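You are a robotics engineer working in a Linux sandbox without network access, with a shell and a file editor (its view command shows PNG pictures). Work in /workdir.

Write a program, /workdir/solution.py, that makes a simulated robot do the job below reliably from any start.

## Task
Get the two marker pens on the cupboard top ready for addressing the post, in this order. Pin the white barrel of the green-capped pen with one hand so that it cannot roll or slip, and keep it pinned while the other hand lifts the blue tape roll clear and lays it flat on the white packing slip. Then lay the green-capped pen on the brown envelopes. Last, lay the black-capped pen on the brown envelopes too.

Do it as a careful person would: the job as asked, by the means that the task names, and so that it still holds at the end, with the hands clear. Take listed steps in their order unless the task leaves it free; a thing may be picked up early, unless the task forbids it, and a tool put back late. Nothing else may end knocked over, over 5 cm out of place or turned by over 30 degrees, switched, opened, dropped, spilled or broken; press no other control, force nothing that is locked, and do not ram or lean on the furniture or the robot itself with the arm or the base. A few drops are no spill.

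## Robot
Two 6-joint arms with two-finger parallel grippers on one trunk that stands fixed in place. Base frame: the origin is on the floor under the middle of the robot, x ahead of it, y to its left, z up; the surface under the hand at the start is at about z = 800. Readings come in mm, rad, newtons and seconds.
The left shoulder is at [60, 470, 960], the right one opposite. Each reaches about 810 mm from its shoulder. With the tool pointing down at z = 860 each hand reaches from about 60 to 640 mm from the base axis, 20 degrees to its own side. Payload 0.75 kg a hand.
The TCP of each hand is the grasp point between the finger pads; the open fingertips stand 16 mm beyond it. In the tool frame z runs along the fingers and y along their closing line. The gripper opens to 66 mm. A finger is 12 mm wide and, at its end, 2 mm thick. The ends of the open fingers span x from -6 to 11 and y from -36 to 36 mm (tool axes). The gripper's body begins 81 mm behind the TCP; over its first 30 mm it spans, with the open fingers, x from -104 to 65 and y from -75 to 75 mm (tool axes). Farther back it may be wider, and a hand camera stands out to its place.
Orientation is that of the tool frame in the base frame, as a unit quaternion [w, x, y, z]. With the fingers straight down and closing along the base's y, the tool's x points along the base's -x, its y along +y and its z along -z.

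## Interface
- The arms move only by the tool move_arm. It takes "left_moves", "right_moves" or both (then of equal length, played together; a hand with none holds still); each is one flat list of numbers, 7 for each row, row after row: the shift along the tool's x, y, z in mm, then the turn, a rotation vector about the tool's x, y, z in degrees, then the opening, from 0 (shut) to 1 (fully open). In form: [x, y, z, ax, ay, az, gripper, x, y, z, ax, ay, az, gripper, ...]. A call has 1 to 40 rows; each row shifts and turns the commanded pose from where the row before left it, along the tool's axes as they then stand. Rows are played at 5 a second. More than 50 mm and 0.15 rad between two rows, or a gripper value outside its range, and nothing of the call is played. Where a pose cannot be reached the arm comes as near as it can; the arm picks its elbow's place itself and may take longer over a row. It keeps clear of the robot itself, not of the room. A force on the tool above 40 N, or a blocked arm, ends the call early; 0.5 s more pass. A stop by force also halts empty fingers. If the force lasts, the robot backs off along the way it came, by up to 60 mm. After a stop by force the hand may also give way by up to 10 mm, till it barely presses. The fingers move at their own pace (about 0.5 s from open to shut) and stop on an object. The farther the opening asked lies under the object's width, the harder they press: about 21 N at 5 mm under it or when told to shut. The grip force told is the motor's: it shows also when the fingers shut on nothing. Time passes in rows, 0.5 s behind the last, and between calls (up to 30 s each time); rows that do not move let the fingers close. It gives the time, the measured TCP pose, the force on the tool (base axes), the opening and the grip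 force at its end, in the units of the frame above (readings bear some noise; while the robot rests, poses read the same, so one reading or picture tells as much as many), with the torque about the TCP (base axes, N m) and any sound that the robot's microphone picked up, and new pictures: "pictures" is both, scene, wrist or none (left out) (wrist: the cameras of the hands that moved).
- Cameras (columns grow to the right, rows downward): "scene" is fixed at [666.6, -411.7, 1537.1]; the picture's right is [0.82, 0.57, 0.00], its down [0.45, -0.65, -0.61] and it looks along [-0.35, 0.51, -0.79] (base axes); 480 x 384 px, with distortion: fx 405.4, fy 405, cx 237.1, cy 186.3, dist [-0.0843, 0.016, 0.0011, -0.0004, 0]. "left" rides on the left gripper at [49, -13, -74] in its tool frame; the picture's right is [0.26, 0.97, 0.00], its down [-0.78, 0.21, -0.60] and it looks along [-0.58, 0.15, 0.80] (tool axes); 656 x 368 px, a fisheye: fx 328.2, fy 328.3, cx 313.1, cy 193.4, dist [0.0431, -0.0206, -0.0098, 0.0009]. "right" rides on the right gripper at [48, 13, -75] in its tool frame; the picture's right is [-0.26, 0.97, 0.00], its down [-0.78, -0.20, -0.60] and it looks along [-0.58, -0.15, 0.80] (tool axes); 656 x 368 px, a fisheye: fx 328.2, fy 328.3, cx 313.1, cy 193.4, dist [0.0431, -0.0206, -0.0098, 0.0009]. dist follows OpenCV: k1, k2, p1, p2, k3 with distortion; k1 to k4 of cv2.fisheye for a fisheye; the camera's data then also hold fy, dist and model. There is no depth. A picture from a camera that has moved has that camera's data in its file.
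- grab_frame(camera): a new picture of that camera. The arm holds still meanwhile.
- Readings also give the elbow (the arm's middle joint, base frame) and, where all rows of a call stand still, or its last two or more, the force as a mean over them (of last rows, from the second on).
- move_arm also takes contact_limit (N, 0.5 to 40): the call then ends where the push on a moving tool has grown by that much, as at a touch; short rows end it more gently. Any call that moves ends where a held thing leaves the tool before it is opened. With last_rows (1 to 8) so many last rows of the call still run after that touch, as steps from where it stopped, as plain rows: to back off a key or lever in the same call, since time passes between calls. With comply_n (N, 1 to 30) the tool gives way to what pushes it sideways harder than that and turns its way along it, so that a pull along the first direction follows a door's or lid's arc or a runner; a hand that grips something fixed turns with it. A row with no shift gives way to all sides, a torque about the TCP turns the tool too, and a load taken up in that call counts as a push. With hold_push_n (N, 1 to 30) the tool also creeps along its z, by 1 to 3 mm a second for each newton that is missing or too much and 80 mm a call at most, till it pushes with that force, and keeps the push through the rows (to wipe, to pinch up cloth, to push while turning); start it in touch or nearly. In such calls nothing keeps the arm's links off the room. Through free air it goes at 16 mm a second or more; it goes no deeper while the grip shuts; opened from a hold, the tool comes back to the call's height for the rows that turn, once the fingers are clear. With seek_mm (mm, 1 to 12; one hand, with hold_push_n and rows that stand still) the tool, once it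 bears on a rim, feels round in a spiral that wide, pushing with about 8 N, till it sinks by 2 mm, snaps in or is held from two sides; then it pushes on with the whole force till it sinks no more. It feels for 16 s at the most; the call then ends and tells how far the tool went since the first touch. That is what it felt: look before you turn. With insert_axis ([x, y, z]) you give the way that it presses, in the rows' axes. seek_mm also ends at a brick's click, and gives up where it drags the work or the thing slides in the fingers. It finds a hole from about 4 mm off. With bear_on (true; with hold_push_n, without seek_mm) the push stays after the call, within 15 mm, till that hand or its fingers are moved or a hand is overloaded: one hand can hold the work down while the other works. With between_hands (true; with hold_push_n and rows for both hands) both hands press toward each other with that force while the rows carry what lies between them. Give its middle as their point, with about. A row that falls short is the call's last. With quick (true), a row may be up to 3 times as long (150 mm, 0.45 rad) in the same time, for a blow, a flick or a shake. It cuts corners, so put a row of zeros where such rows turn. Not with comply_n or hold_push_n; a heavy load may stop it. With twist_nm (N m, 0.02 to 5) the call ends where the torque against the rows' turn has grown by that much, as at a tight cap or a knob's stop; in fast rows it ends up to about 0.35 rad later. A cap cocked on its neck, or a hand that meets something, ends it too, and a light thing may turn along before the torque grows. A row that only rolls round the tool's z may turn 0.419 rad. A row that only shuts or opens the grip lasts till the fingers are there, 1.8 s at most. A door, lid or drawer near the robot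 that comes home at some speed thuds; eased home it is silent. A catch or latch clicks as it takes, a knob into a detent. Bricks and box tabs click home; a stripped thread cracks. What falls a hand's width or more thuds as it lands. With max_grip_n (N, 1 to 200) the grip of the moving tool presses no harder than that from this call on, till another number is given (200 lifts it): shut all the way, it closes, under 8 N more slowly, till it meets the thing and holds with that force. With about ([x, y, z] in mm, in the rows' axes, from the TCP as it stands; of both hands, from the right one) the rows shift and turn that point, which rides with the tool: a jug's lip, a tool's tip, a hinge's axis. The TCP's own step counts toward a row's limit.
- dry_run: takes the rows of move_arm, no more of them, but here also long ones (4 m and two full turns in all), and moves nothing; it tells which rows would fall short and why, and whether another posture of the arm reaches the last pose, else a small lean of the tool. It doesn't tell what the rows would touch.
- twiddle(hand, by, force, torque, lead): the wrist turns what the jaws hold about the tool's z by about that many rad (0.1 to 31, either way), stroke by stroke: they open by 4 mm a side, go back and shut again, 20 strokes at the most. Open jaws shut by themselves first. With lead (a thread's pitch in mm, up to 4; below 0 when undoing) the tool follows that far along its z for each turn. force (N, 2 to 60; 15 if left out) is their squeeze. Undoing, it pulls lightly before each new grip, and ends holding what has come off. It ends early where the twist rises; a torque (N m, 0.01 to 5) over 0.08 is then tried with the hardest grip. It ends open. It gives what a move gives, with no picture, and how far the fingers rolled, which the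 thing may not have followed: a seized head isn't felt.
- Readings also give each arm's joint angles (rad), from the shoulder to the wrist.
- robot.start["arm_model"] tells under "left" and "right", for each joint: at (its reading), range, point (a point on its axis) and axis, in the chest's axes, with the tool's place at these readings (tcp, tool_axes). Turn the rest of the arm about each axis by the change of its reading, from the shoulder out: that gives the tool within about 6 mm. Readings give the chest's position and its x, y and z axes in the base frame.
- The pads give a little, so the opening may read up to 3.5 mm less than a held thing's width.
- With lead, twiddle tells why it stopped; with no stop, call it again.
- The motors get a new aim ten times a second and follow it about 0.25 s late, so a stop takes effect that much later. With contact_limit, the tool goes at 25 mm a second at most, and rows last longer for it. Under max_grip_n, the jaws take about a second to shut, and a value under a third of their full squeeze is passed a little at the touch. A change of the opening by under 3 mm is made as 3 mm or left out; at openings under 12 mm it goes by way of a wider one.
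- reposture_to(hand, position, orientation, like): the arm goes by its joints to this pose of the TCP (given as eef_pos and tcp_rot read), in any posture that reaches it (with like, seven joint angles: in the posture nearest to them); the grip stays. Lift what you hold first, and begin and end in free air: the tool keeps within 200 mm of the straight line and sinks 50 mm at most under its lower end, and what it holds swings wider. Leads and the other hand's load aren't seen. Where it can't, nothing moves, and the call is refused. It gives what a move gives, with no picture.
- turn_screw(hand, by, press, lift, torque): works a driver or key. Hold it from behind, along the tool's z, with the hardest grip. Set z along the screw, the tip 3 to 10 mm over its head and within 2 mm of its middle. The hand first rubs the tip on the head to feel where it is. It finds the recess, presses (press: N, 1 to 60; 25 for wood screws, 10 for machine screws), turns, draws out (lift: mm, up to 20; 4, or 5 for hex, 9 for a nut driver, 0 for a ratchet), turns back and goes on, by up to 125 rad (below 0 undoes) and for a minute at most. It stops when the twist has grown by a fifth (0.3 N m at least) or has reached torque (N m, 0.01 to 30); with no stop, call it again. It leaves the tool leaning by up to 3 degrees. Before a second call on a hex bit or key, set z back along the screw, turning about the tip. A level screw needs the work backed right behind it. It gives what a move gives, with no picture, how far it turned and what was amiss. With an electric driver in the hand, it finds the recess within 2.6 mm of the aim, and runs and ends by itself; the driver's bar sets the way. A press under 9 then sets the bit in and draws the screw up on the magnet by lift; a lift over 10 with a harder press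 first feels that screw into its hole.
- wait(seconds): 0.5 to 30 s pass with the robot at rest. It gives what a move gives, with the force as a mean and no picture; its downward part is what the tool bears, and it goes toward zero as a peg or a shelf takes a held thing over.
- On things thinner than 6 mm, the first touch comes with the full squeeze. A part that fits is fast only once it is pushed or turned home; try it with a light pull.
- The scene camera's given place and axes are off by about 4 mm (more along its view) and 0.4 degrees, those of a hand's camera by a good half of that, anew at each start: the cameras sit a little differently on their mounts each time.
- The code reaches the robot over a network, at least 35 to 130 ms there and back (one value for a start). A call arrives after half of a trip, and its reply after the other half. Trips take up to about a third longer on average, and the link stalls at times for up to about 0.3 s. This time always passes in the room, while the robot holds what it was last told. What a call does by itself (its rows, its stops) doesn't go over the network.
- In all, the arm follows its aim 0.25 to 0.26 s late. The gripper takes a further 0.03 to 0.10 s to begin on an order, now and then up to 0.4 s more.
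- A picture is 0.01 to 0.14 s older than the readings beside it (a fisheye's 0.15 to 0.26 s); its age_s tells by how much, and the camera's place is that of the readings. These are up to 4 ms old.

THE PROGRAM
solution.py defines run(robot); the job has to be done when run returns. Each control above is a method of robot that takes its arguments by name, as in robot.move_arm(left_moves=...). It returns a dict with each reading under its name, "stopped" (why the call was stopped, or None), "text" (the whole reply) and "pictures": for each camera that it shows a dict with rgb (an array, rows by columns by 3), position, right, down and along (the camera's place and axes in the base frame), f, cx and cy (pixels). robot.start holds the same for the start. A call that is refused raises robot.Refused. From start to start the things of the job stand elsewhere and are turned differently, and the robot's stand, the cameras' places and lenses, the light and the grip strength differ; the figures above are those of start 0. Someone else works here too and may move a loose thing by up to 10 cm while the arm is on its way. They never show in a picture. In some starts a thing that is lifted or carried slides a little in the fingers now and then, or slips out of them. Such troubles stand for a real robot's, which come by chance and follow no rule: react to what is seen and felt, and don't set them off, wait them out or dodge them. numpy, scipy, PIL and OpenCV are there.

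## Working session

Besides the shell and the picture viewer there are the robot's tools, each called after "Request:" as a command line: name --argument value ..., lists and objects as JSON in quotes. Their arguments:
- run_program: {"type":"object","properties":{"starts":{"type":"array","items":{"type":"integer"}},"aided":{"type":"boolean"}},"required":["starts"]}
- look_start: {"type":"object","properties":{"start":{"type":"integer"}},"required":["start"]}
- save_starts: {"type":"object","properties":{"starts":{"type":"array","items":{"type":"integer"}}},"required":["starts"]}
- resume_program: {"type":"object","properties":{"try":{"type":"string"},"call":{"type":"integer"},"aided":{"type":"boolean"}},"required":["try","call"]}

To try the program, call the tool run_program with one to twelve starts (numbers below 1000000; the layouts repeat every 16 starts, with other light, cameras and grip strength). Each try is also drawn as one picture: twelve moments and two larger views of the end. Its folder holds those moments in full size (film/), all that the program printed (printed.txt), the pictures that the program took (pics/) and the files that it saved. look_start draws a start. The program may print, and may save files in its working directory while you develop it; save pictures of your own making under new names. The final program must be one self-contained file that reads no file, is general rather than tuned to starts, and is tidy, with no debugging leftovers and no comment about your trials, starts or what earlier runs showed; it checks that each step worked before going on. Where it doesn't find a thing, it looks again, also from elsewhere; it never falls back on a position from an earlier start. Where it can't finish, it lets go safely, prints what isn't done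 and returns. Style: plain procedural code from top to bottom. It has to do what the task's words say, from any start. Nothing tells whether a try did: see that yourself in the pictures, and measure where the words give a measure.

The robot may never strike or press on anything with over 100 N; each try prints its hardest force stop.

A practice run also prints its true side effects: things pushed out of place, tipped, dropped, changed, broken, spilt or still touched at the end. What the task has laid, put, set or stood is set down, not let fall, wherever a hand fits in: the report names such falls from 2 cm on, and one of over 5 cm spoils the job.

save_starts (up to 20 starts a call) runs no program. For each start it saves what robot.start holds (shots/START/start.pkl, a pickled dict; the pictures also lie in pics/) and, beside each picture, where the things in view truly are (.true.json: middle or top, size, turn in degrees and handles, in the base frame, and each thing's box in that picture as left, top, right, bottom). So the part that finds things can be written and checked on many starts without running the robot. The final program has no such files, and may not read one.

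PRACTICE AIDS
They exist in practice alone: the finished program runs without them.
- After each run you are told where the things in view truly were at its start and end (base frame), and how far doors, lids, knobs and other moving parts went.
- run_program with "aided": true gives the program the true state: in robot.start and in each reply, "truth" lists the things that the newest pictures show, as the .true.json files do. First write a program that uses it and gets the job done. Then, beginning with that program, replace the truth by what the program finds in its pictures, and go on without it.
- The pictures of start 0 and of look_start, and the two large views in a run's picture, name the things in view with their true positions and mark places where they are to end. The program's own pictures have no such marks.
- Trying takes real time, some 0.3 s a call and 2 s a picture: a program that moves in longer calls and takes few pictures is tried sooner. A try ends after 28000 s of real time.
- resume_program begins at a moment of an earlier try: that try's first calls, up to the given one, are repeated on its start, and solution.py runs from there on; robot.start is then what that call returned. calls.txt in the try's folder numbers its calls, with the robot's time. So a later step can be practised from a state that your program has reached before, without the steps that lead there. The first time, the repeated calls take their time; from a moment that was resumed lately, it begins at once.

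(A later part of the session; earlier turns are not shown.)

Request:
run_program --starts '[208,209,210,211,212,213,214,215,216,217,218,219]'

```text
start 208: the program ran to its end; ended at 397 s after 282 calls; force stops 0; side effects: none; picture: runs/013_start208/film.png
truly, at the start (base frame, mm): marker pen middle [400.0, 39.0, 809.0], turned 90.0 degrees; masking tape middle [401.0, 98.0, 822.0], turned -89.0 degrees; packing slip middle [554.0, 229.0, 800.0], turned 1.0 degrees; bundle of envelopes middle [429.0, -128.0, 807.0], turned -7.0 degrees; marker pen middle [619.0, -43.0, 809.0], turned 101.0 degrees; sponge middle [440.0, -300.0, 816.0]; packing tape roll middle [720.0, 356.0, 872.0], turned -90.0 degrees; right packing cupboard door middle [307.0, -153.0, 640.0], turned to 0.0 degrees (shut 0.0, open 108.0); packing tape roll middle [720.0, 356.0, 824.0], turned -90.0 degrees; left packing cupboard door middle [307.0, 393.0, 640.0], turned to 0.0 degrees (shut 0.0, open 108.0)
truly, at the end (base frame, mm): marker pen middle [423.0, -142.0, 823.0], turned 170.0 degrees; masking tape middle [552.0, 230.0, 813.0], turned -44.0 degrees; packing slip middle [554.0, 229.0, 800.0], turned 1.0 degrees; bundle of envelopes middle [427.0, -134.0, 807.0], turned -6.0 degrees; marker pen middle [423.0, -101.0, 823.0], turned -5.0 degrees; sponge middle [440.0, -300.0, 816.0]; right packing cupboard door middle [307.0, -153.0, 640.0], turned to 0.0 degrees (shut 0.0, open 108.0); left packing cupboard door middle [307.0, 393.0, 640.0], turned to 0.0 degrees (shut 0.0, open 108.0)
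truly, parts that move: right packing cupboard door turns from 0 (shut) to 108 (open) degrees: 0 at the start, 0 to 0 on the way, 0 at the end; left packing cupboard door turns from 0 (shut) to 108 (open) degrees: 0 at the start, 0 to 0 on the way, 0 at the end; spray bottle trigger turns from 0 (shut) to 20 (open) degrees: -0 at the start, -0 to -0 on the way, -0 at the end
All done.

start 209: the program ran to its end; ended at 397 s after 293 calls; force stops 0; side effects: none; picture: runs/013_start209/film.png
truly, at the start (base frame, mm): marker pen middle [450.0, 89.0, 809.0], turned 90.0 degrees; masking tape middle [451.0, 148.0, 822.0], turned -89.0 degrees; packing slip middle [557.0, 381.0, 800.0], turned 127.0 degrees; bundle of envelopes middle [510.0, -100.0, 807.0], turned 0.0 degrees; marker pen middle [602.0, 55.0, 809.0], turned -91.0 degrees; sponge middle [490.0, -250.0, 816.0]; right packing cupboard door middle [357.0, -103.0, 640.0], turned to 0.0 degrees (shut 0.0, open 108.0); spray bottle trigger middle [730.0, -253.0, 1025.0], turned to -0.0 degrees (shut 0.0, open 20.0)
truly, at the end (base frame, mm): marker pen middle [502.0, -109.0, 823.0], turned -1.0 degrees; masking tape middle [560.0, 393.0, 813.0], turned -14.0 degrees; packing slip middle [557.0, 381.0, 800.0], turned 127.0 degrees; bundle of envelopes middle [510.0, -100.0, 807.0], turned 0.0 degrees; marker pen middle [490.0, -66.0, 823.0], turned -178.0 degrees; sponge middle [490.0, -250.0, 816.0]; right packing cupboard door middle [357.0, -103.0, 640.0], turned to 0.0 degrees (shut 0.0, open 108.0)
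truly, parts that move: right packing cupboard door turns from 0 (shut) to 108 (open) degrees: 0 at the start, 0 to 0 on the way, 0 at the end; spray bottle trigger turns from 0 (shut) to 20 (open) degrees: -0 at the start, -0 to -0 on the way, -0 at the end; left packing cupboard door turns from 0 (shut) to 108 (open) degrees: 0 at the start, 0 to 0 on the way, 0 at the end
All done.

start 210: the program ran to its end; ended at 399 s after 293 calls; force stops 0; side effects: none; picture: runs/013_start210/film.png
truly, at the start (base frame, mm): marker pen middle [400.0, 39.0, 809.0], turned 90.0 degrees; masking tape middle [401.0, 98.0, 822.0], turned -89.0 degrees; packing slip middle [476.0, 228.0, 800.0], turned -49.0 degrees; bundle of envelopes middle [445.0, -166.0, 807.0], turned 2.0 degrees; marker pen middle [604.0, 99.0, 809.0], turned -98.0 degrees; sponge middle [440.0, -300.0, 816.0]; right packing cupboard door middle [307.0, -153.0, 640.0], turned to 0.0 degrees (shut 0.0, open 108.0); spray bottle trigger middle [680.0, -303.0, 1025.0], turned to -0.0 degrees (shut 0.0, open 20.0); packing tape roll middle [720.0, 356.0, 872.0], turned -90.0 degrees; left packing cupboard door middle [307.0, 393.0, 640.0], turned to 0.0 degrees (shut 0.0, open 108.0); spray bottle middle [680.0, -340.0, 935.0], turned -90.0 degrees; packing tape roll middle [720.0, 356.0, 824.0], turned -90.0 degrees
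truly, at the end (base frame, mm): marker pen middle [433.0, -179.0, 823.0], turned 8.0 degrees; masking tape middle [473.0, 231.0, 813.0], turned -61.0 degrees; packing slip middle [476.0, 228.0, 800.0], turned -49.0 degrees; bundle of envelopes middle [445.0, -166.0, 807.0], turned 2.0 degrees; marker pen middle [439.0, -137.0, 823.0], turned 3.0 degrees; sponge middle [440.0, -300.0, 816.0]; right packing cupboard door middle [307.0, -153.0, 640.0], turned to 0.0 degrees (shut 0.0, open 108.0); left packing cupboard door middle [307.0, 393.0, 640.0], turned to 0.0 degrees (shut 0.0, open 108.0)
truly, parts that move: right packing cupboard door turns from 0 (shut) to 108 (open) degrees: 0 at the start, 0 to 0 on the way, 0 at the end; spray bottle trigger turns from 0 (shut) to 20 (open) degrees: -0 at the start, -0 to -0 on the way, -0 at the end; left packing cupboard door turns from 0 (shut) to 108 (open) degrees: 0 at the start, 0 to 0 on the way, 0 at the end
All done.

start 211: the program ran to its end; ended at 405 s after 276 calls; force stops 0; side effects: none; picture: runs/013_start211/film.png
truly, at the start (base frame, mm): marker pen middle [400.0, 39.0, 809.0], turned 90.0 degrees; masking tape middle [400.0, 98.0, 823.0], turned -90.0 degrees; packing slip middle [432.0, 218.0, 800.0], turned -31.0 degrees; bundle of envelopes middle [456.0, -165.0, 807.0], turned 3.0 degrees; marker pen middle [573.0, 52.0, 809.0], turned -7.0 degrees; sponge middle [440.0, -300.0, 816.0]; right packing cupboard door middle [307.0, -153.0, 640.0], turned to 0.0 degrees (shut 0.0, open 108.0); spray bottle trigger middle [680.0, -303.0, 1025.0], turned to -0.0 degrees (shut 0.0, open 20.0); spray bottle middle [680.0, -340.0, 935.0], turned -90.0 degrees
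truly, at the end (base frame, mm): marker pen middle [446.0, -198.0, 823.0], turned 8.0 degrees; masking tape middle [432.0, 223.0, 813.0], turned -84.0 degrees; packing slip middle [432.0, 218.0, 800.0], turned -30.0 degrees; bundle of envelopes middle [456.0, -165.0, 807.0], turned 3.0 degrees; marker pen middle [458.0, -156.0, 822.0], turned 5.0 degrees; sponge middle [440.0, -300.0, 816.0]; right packing cupboard door middle [307.0, -153.0, 640.0], turned to 0.0 degrees (shut 0.0, open 108.0); left packing cupboard door middle [307.0, 393.0, 640.0], turned to 0.0 degrees (shut 0.0, open 108.0)
truly, parts that move: right packing cupboard door turns from 0 (shut) to 108 (open) degrees: 0 at the start, 0 to 0 on the way, 0 at the end; spray bottle trigger turns from 0 (shut) to 20 (open) degrees: -0 at the start, -0 to -0 on the way, -0 at the end; left packing cupboard door turns from 0 (shut) to 108 (open) degrees: 0 at the start, 0 to 0 on the way, 0 at the end
The black-capped pen slipped out of the fingers.
All done.

start 212: the program ran to its end; ended at 372 s after 263 calls; force stops 0; side effects: none; picture: runs/013_start212/film.png
truly, at the start (base frame, mm): marker pen middle [400.0, 39.0, 809.0], turned 90.0 degrees; masking tape middle [401.0, 98.0, 822.0], turned -89.0 degrees; packing slip middle [462.0, 258.0, 800.0], turned 117.0 degrees; bundle of envelopes middle [472.0, -137.0, 807.0], turned 24.0 degrees; marker pen middle [591.0, 105.0, 809.0], turned -149.0 degrees; sponge middle [440.0, -300.0, 816.0]; right packing cupboard door middle [307.0, -153.0, 640.0], turned to 0.0 degrees (shut 0.0, open 108.0); spray bottle trigger middle [680.0, -303.0, 1025.0], turned to -0.0 degrees (shut 0.0, open 20.0); spray bottle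 middle [680.0, -340.0, 935.0], turned -90.0 degrees
truly, at the end (base frame, mm): marker pen middle [474.0, -154.0, 823.0], turned 22.0 degrees; masking tape middle [463.0, 264.0, 813.0], turned -50.0 degrees; packing slip middle [462.0, 258.0, 800.0], turned 117.0 degrees; bundle of envelopes middle [472.0, -137.0, 807.0], turned 24.0 degrees; marker pen middle [485.0, -103.0, 823.0], turned -153.0 degrees; sponge middle [440.0, -300.0, 816.0]; right packing cupboard door middle [307.0, -153.0, 640.0], turned to 0.0 degrees (shut 0.0, open 108.0); left packing cupboard door middle [307.0, 393.0, 640.0], turned to 0.0 degrees (shut 0.0, open 108.0)
truly, parts that move: right packing cupboard door turns from 0 (shut) to 108 (open) degrees: 0 at the start, 0 to 0 on the way, 0 at the end; spray bottle trigger turns from 0 (shut) to 20 (open) degrees: -0 at the start, -0 to -0 on the way, -0 at the end; left packing cupboard door turns from 0 (shut) to 108 (open) degrees: 0 at the start, 0 to 0 on the way, 0 at the end
All done.

start 213: the program ran to its end; ended at 417 s after 296 calls; force stops 0; side effects: none; picture: runs/013_start213/film.png
truly, at the start (base frame, mm): marker pen middle [400.0, -11.0, 809.0], turned 90.0 degrees; masking tape middle [401.0, 48.0, 822.0], turned -89.0 degrees; packing slip middle [528.0, 159.0, 800.0], turned -152.0 degrees; bundle of envelopes middle [434.0, -186.0, 807.0], turned 172.0 degrees; marker pen middle [584.0, -59.0, 809.0], turned -162.0 degrees; sponge middle [440.0, -350.0, 816.0]; spray bottle trigger middle [680.0, -353.0, 1025.0], turned to -0.0 degrees (shut 0.0, open 20.0); left packing cupboard door middle [307.0, 343.0, 640.0], turned to 0.0 degrees (shut 0.0, open 108.0)
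truly, at the end (base frame, mm): marker pen middle [427.0, -201.0, 823.0], turned 172.0 degrees; masking tape middle [533.0, 160.0, 813.0], turned -65.0 degrees; packing slip middle [528.0, 159.0, 800.0], turned -152.0 degrees; bundle of envelopes middle [432.0, -188.0, 807.0], turned 172.0 degrees; marker pen middle [432.0, -157.0, 822.0], turned 173.0 degrees; sponge middle [440.0, -350.0, 816.0]; right packing cupboard door middle [307.0, -203.0, 640.0], turned to 0.0 degrees (shut 0.0, open 108.0); left packing cupboard door middle [307.0, 343.0, 640.0], turned to 0.0 degrees (shut 0.0, open 108.0)
truly, parts that move: spray bottle trigger turns from 0 (shut) to 20 (open) degrees: -0 at the start, -0 to -0 on the way, -0 at the end; left packing cupboard door turns from 0 (shut) to 108 (open) degrees: 0 at the start, 0 to 0 on the way, 0 at the end; right packing cupboard door turns from 0 (shut) to 108 (open) degrees: 0 at the start, 0 to 0 on the way, 0 at the end
All done.

start 214: the program ran to its end; ended at 420 s after 272 calls; force stops 0; side effects: none; picture: runs/013_start214/film.png
truly, at the start (base frame, mm): marker pen middle [400.0, -11.0, 809.0], turned 90.0 degrees; masking tape middle [401.0, 48.0, 822.0], turned -89.0 degrees; packing slip middle [566.0, 275.0, 800.0], turned 83.0 degrees; bundle of envelopes middle [485.0, -188.0, 807.0], turned 177.0 degrees; marker pen middle [544.0, -44.0, 809.0], turned -116.0 degrees; sponge middle [440.0, -350.0, 816.0]; right packing cupboard door middle [307.0, -203.0, 640.0], turned to 0.0 degrees (shut 0.0, open 108.0); spray bottle trigger middle [680.0, -353.0, 1025.0], turned to -0.0 degrees (shut 0.0, open 20.0)
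truly, at the end (base frame, mm): marker pen middle [485.0, -214.0, 823.0], turned -7.0 degrees; masking tape middle [566.0, 280.0, 813.0], turned 5.0 degrees; packing slip middle [566.0, 275.0, 800.0], turned 83.0 degrees; bundle of envelopes middle [488.0, -187.0, 807.0], turned 177.0 degrees; marker pen middle [495.0, -179.0, 822.0], turned 176.0 degrees; sponge middle [440.0, -350.0, 816.0]; right packing cupboard door middle [307.0, -203.0, 640.0], turned to 0.0 degrees (shut 0.0, open 108.0); left packing cupboard door middle [307.0, 343.0, 640.0], turned to 0.0 degrees (shut 0.0, open 108.0)
truly, parts that move: right packing cupboard door turns from 0 (shut) to 108 (open) degrees: 0 at the start, 0 to 0 on the way, 0 at the end; spray bottle trigger turns from 0 (shut) to 20 (open) degrees: -0 at the start, -0 to -0 on the way, -0 at the end; left packing cupboard door turns from 0 (shut) to 108 (open) degrees: 0 at the start, 0 to 0 on the way, 0 at the end
The black-capped pen slipped out of the fingers.
All done.

start 215: the program ran to its end; ended at 349 s after 244 calls; force stops 0; side effects: none; picture: runs/013_start215/film.png
truly, at the start (base frame, mm): marker pen middle [400.0, 39.0, 809.0], turned 90.0 degrees; masking tape middle [401.0, 98.0, 822.0], turned -89.0 degrees; packing slip middle [568.0, 284.0, 800.0], turned 74.0 degrees; bundle of envelopes middle [506.0, -128.0, 807.0], turned 174.0 degrees; marker pen middle [549.0, 60.0, 809.0], turned -111.0 degrees; sponge middle [440.0, -300.0, 816.0]; right packing cupboard door middle [307.0, -153.0, 640.0], turned to 0.0 degrees (shut 0.0, open 108.0); spray bottle trigger middle [680.0, -303.0, 1025.0], turned to -0.0 degrees (shut 0.0, open 20.0); packing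 tape roll middle [720.0, 356.0, 872.0], turned -90.0 degrees; spray bottle middle [680.0, -340.0, 935.0], turned -90.0 degrees; packing tape roll middle [720.0, 356.0, 824.0], turned -90.0 degrees; left packing cupboard door middle [307.0, 393.0, 640.0], turned to 0.0 degrees (shut 0.0, open 108.0)
truly, at the end (base frame, mm): marker pen middle [511.0, -151.0, 824.0], turned -4.0 degrees; masking tape middle [573.0, 283.0, 813.0], turned -34.0 degrees; packing slip middle [569.0, 283.0, 800.0], turned 74.0 degrees; bundle of envelopes middle [507.0, -128.0, 807.0], turned 174.0 degrees; marker pen middle [534.0, -111.0, 823.0], turned 172.0 degrees; sponge middle [440.0, -300.0, 816.0]; right packing cupboard door middle [307.0, -153.0, 640.0], turned to 0.0 degrees (shut 0.0, open 108.0); left packing cupboard door middle [307.0, 393.0, 640.0], turned to 0.0 degrees (shut 0.0, open 108.0)
truly, parts that move: right packing cupboard door turns from 0 (shut) to 108 (open) degrees: 0 at the start, 0 to 0 on the way, 0 at the end; spray bottle trigger turns from 0 (shut) to 20 (open) degrees: -0 at the start, -0 to -0 on the way, -0 at the end; left packing cupboard door turns from 0 (shut) to 108 (open) degrees: 0 at the start, 0 to 0 on the way, 0 at the end
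All done.

start 216: the program ran to its end; ended at 398 s after 289 calls; force stops 0; side effects: none; picture: runs/013_start216/film.png
truly, at the start (base frame, mm): marker pen middle [400.0, 39.0, 809.0], turned 90.0 degrees; masking tape middle [401.0, 98.0, 822.0], turned -89.0 degrees; packing slip middle [533.0, 216.0, 800.0], turned 46.0 degrees; bundle of envelopes middle [436.0, -144.0, 807.0], turned 180.0 degrees; marker pen middle [600.0, -5.0, 809.0], turned 149.0 degrees; sponge middle [440.0, -300.0, 816.0]; left packing cupboard door middle [307.0, 393.0, 640.0], turned to 0.0 degrees (shut 0.0, open 108.0); packing tape roll middle [720.0, 356.0, 872.0], turned -90.0 degrees; packing tape roll middle [720.0, 356.0, 824.0], turned -90.0 degrees; right packing cupboard door middle [307.0, -153.0, 640.0], turned to 0.0 degrees (shut 0.0, open 108.0)
truly, at the end (base frame, mm): marker pen middle [442.0, -161.0, 823.0], turned 177.0 degrees; masking tape middle [538.0, 219.0, 813.0], turned -54.0 degrees; packing slip middle [533.0, 216.0, 800.0], turned 46.0 degrees; bundle of envelopes middle [436.0, -144.0, 807.0], turned 180.0 degrees; marker pen middle [437.0, -119.0, 823.0], turned -179.0 degrees; sponge middle [440.0, -300.0, 816.0]; right packing cupboard door middle [307.0, -153.0, 640.0], turned to 0.0 degrees (shut 0.0, open 108.0); left packing cupboard door middle [307.0, 393.0, 640.0], turned to 0.0 degrees (shut 0.0, open 108.0)
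truly, parts that move: left packing cupboard door turns from 0 (shut) to 108 (open) degrees: 0 at the start, 0 to 0 on the way, 0 at the end; right packing cupboard door turns from 0 (shut) to 108 (open) degrees: 0 at the start, 0 to 0 on the way, 0 at the end; spray bottle trigger turns from 0 (shut) to 20 (open) degrees: -0 at the start, -0 to -0 on the way, -0 at the end
All done.

start 217: the program ran to its end; ended at 306 s after 221 calls; force stops 0; side effects: none; picture: runs/013_start217/film.png
truly, at the start (base frame, mm): marker pen middle [450.0, -111.0, 809.0], turned 90.0 degrees; masking tape middle [451.0, -52.0, 822.0], turned -89.0 degrees; packing slip middle [463.0, 152.0, 800.0], turned -20.0 degrees; bundle of envelopes middle [500.0, -291.0, 807.0], turned -169.0 degrees; marker pen middle [707.0, -172.0, 809.0], turned -21.0 degrees; sponge middle [490.0, -450.0, 816.0]; left packing cupboard door middle [357.0, 243.0, 640.0], turned to 0.0 degrees (shut 0.0, open 108.0); spray bottle trigger middle [730.0, -453.0, 1025.0], turned to -0.0 degrees (shut 0.0, open 20.0)
truly, at the end (base frame, mm): marker pen middle [497.0, -308.0, 823.0], turned 11.0 degrees; masking tape middle [460.0, 154.0, 813.0], turned -97.0 degrees; packing slip middle [463.0, 152.0, 800.0], turned -20.0 degrees; bundle of envelopes middle [499.0, -291.0, 807.0], turned -169.0 degrees; marker pen middle [487.0, -269.0, 823.0], turned 5.0 degrees; left packing cupboard door middle [357.0, 243.0, 640.0], turned to 0.0 degrees (shut 0.0, open 108.0); right packing cupboard door middle [357.0, -303.0, 640.0], turned to 0.0 degrees (shut 0.0, open 108.0); sponge middle [490.0, -450.0, 816.0]
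truly, parts that move: left packing cupboard door turns from 0 (shut) to 108 (open) degrees: 0 at the start, 0 to 0 on the way, 0 at the end; spray bottle trigger turns from 0 (shut) to 20 (open) degrees: -0 at the start, -0 to -0 on the way, -0 at the end; right packing cupboard door turns from 0 (shut) to 108 (open) degrees: 0 at the start, 0 to 0 on the way, 0 at the end
All done.

start 218: the program ran to its end; ended at 324 s after 229 calls; force stops 0; side effects: none; picture: runs/013_start218/film.png
truly, at the start (base frame, mm): marker pen middle [450.0, -111.0, 809.0], turned 90.0 degrees; masking tape middle [451.0, -52.0, 822.0], turned -89.0 degrees; packing slip middle [553.0, 216.0, 800.0], turned 107.0 degrees; bundle of envelopes middle [499.0, -303.0, 807.0], turned -171.0 degrees; marker pen middle [679.0, -133.0, 809.0], turned 51.0 degrees; sponge middle [490.0, -450.0, 816.0]; spray bottle trigger middle [730.0, -453.0, 1025.0], turned to -0.0 degrees (shut 0.0, open 20.0); right packing cupboard door middle [357.0, -303.0, 640.0], turned to 0.0 degrees (shut 0.0, open 108.0)
truly, at the end (base frame, mm): marker pen middle [493.0, -316.0, 823.0], turned 7.0 degrees; masking tape middle [559.0, 218.0, 813.0], turned -86.0 degrees; packing slip middle [554.0, 217.0, 800.0], turned 107.0 degrees; bundle of envelopes middle [499.0, -303.0, 807.0], turned -171.0 degrees; marker pen middle [481.0, -278.0, 823.0], turned 12.0 degrees; left packing cupboard door middle [357.0, 243.0, 640.0], turned to 0.0 degrees (shut 0.0, open 108.0); sponge middle [490.0, -450.0, 816.0]; right packing cupboard door middle [357.0, -303.0, 640.0], turned to 0.0 degrees (shut 0.0, open 108.0)
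truly, parts that move: spray bottle trigger turns from 0 (shut) to 20 (open) degrees: -0 at the start, -0 to -0 on the way, -0 at the end; right packing cupboard door turns from 0 (shut) to 108 (open) degrees: 0 at the start, 0 to 0 on the way, 0 at the end; left packing cupboard door turns from 0 (shut) to 108 (open) degrees: 0 at the start, 0 to 0 on the way, 0 at the end
All done.

start 219: the program ran to its end; ended at 481 s after 318 calls; force stops 0; side effects: none; picture: runs/013_start219/film.png
truly, at the start (base frame, mm): marker pen middle [400.0, -11.0, 809.0], turned 90.0 degrees; masking tape middle [401.0, 48.0, 822.0], turned -89.0 degrees; packing slip middle [521.0, 252.0, 800.0], turned 67.0 degrees; bundle of envelopes middle [536.0, -141.0, 807.0], turned -108.0 degrees; marker pen middle [534.0, 60.0, 809.0], turned -63.0 degrees; sponge middle [440.0, -350.0, 816.0]; right packing cupboard door middle [307.0, -203.0, 640.0], turned to 0.0 degrees (shut 0.0, open 108.0); spray bottle trigger middle [680.0, -353.0, 1025.0], turned to -0.0 degrees (shut 0.0, open 20.0)
truly, at the end (base frame, mm): marker pen middle [523.0, -139.0, 823.0], turned 73.0 degrees; masking tape middle [513.0, 259.0, 813.0], turned -60.0 degrees; packing slip middle [521.0, 252.0, 800.0], turned 67.0 degrees; bundle of envelopes middle [536.0, -141.0, 807.0], turned -108.0 degrees; marker pen middle [534.0, 60.0, 809.0], turned -63.0 degrees; sponge middle [440.0, -350.0, 816.0]; right packing cupboard door middle [307.0, -203.0, 640.0], turned to 0.0 degrees (shut 0.0, open 108.0); left packing cupboard door middle [307.0, 343.0, 640.0], turned to 0.0 degrees (shut 0.0, open 108.0)
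truly, parts that move: right packing cupboard door turns from 0 (shut) to 108 (open) degrees: 0 at the start, 0 to 0 on the way, 0 at the end; spray bottle trigger turns from 0 (shut) to 20 (open) degrees: -0 at the start, -0 to -0 on the way, -0 at the end; left packing cupboard door turns from 0 (shut) to 108 (open) degrees: 0 at the start, 0 to 0 on the way, 0 at the end
Stopped: the black-capped pen could not be reached or set down on the envelopes.
Not done: lay the black-capped pen on the envelopes.
```

```bash
cd /workdir; ls; ls dev; cat dev/tr.sh dev/sm.sh dev/build.py
```

```text
dev
pics
runs
shots
solution.py
start0
aided.py
build.py
cam.py
carve.py
fake.py
fr.pkl
fr.py
harness.py
m.py
mont.py
pl.py
pt.py
sb.py
scene0.png
scene1.png
scene2.png
scene3.png
show.py
sm.sh
sol.py
sol_v1.py
sol_v3.py
sol_v4.py
stats.py
t1.py
t2.py
t3.py
t4.py
tf.py
tr.sh
tv.py
v.png
v1.png
v2.png
vis.py
vv.py
#!/bin/bash
# tr.sh RUN [from] [to] : compact trace
cat /workdir/runs/$1/trace.txt | grep -v "^ *snap\|plan_move ns" | sed 's/(-8.0,4.0,16.0)//; s/pic //; s/ R -> / > /; s/((.*)) ->/->/; s/> None/>/; s/, /,/g' | cut -c1-170 | sed -n "${2:-1},${3:-999}p"
#!/bin/bash
# sm.sh PREFIX : anomalies per run
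for r in /workdir/runs/$1*; do echo "== $(basename $r) $(grep -c '^ *take ' $r/trace.txt) takes; $(grep -o 'tape_miss -> .*' $r/trace.txt | tr '\n' ' ')"; grep -E "\} take -> False|\} bring -> False|rests_on_envelopes.*False|has_moved -> True|STOP|SOUND|confirm.*False|^ +find .*\{|creep.*-> False" $r/trace.txt | grep -v "^ find" | sed 's/, /,/g; s/^ */ /' | cut -c1-60 | tr '\n' '|'; echo; done
import sys
s=open('/workdir/dev/sol.py').read()
if len(sys.argv)>1: s+=open('/workdir/dev/harness.py').read()
open('/workdir/solution.py','w').write(s)
```

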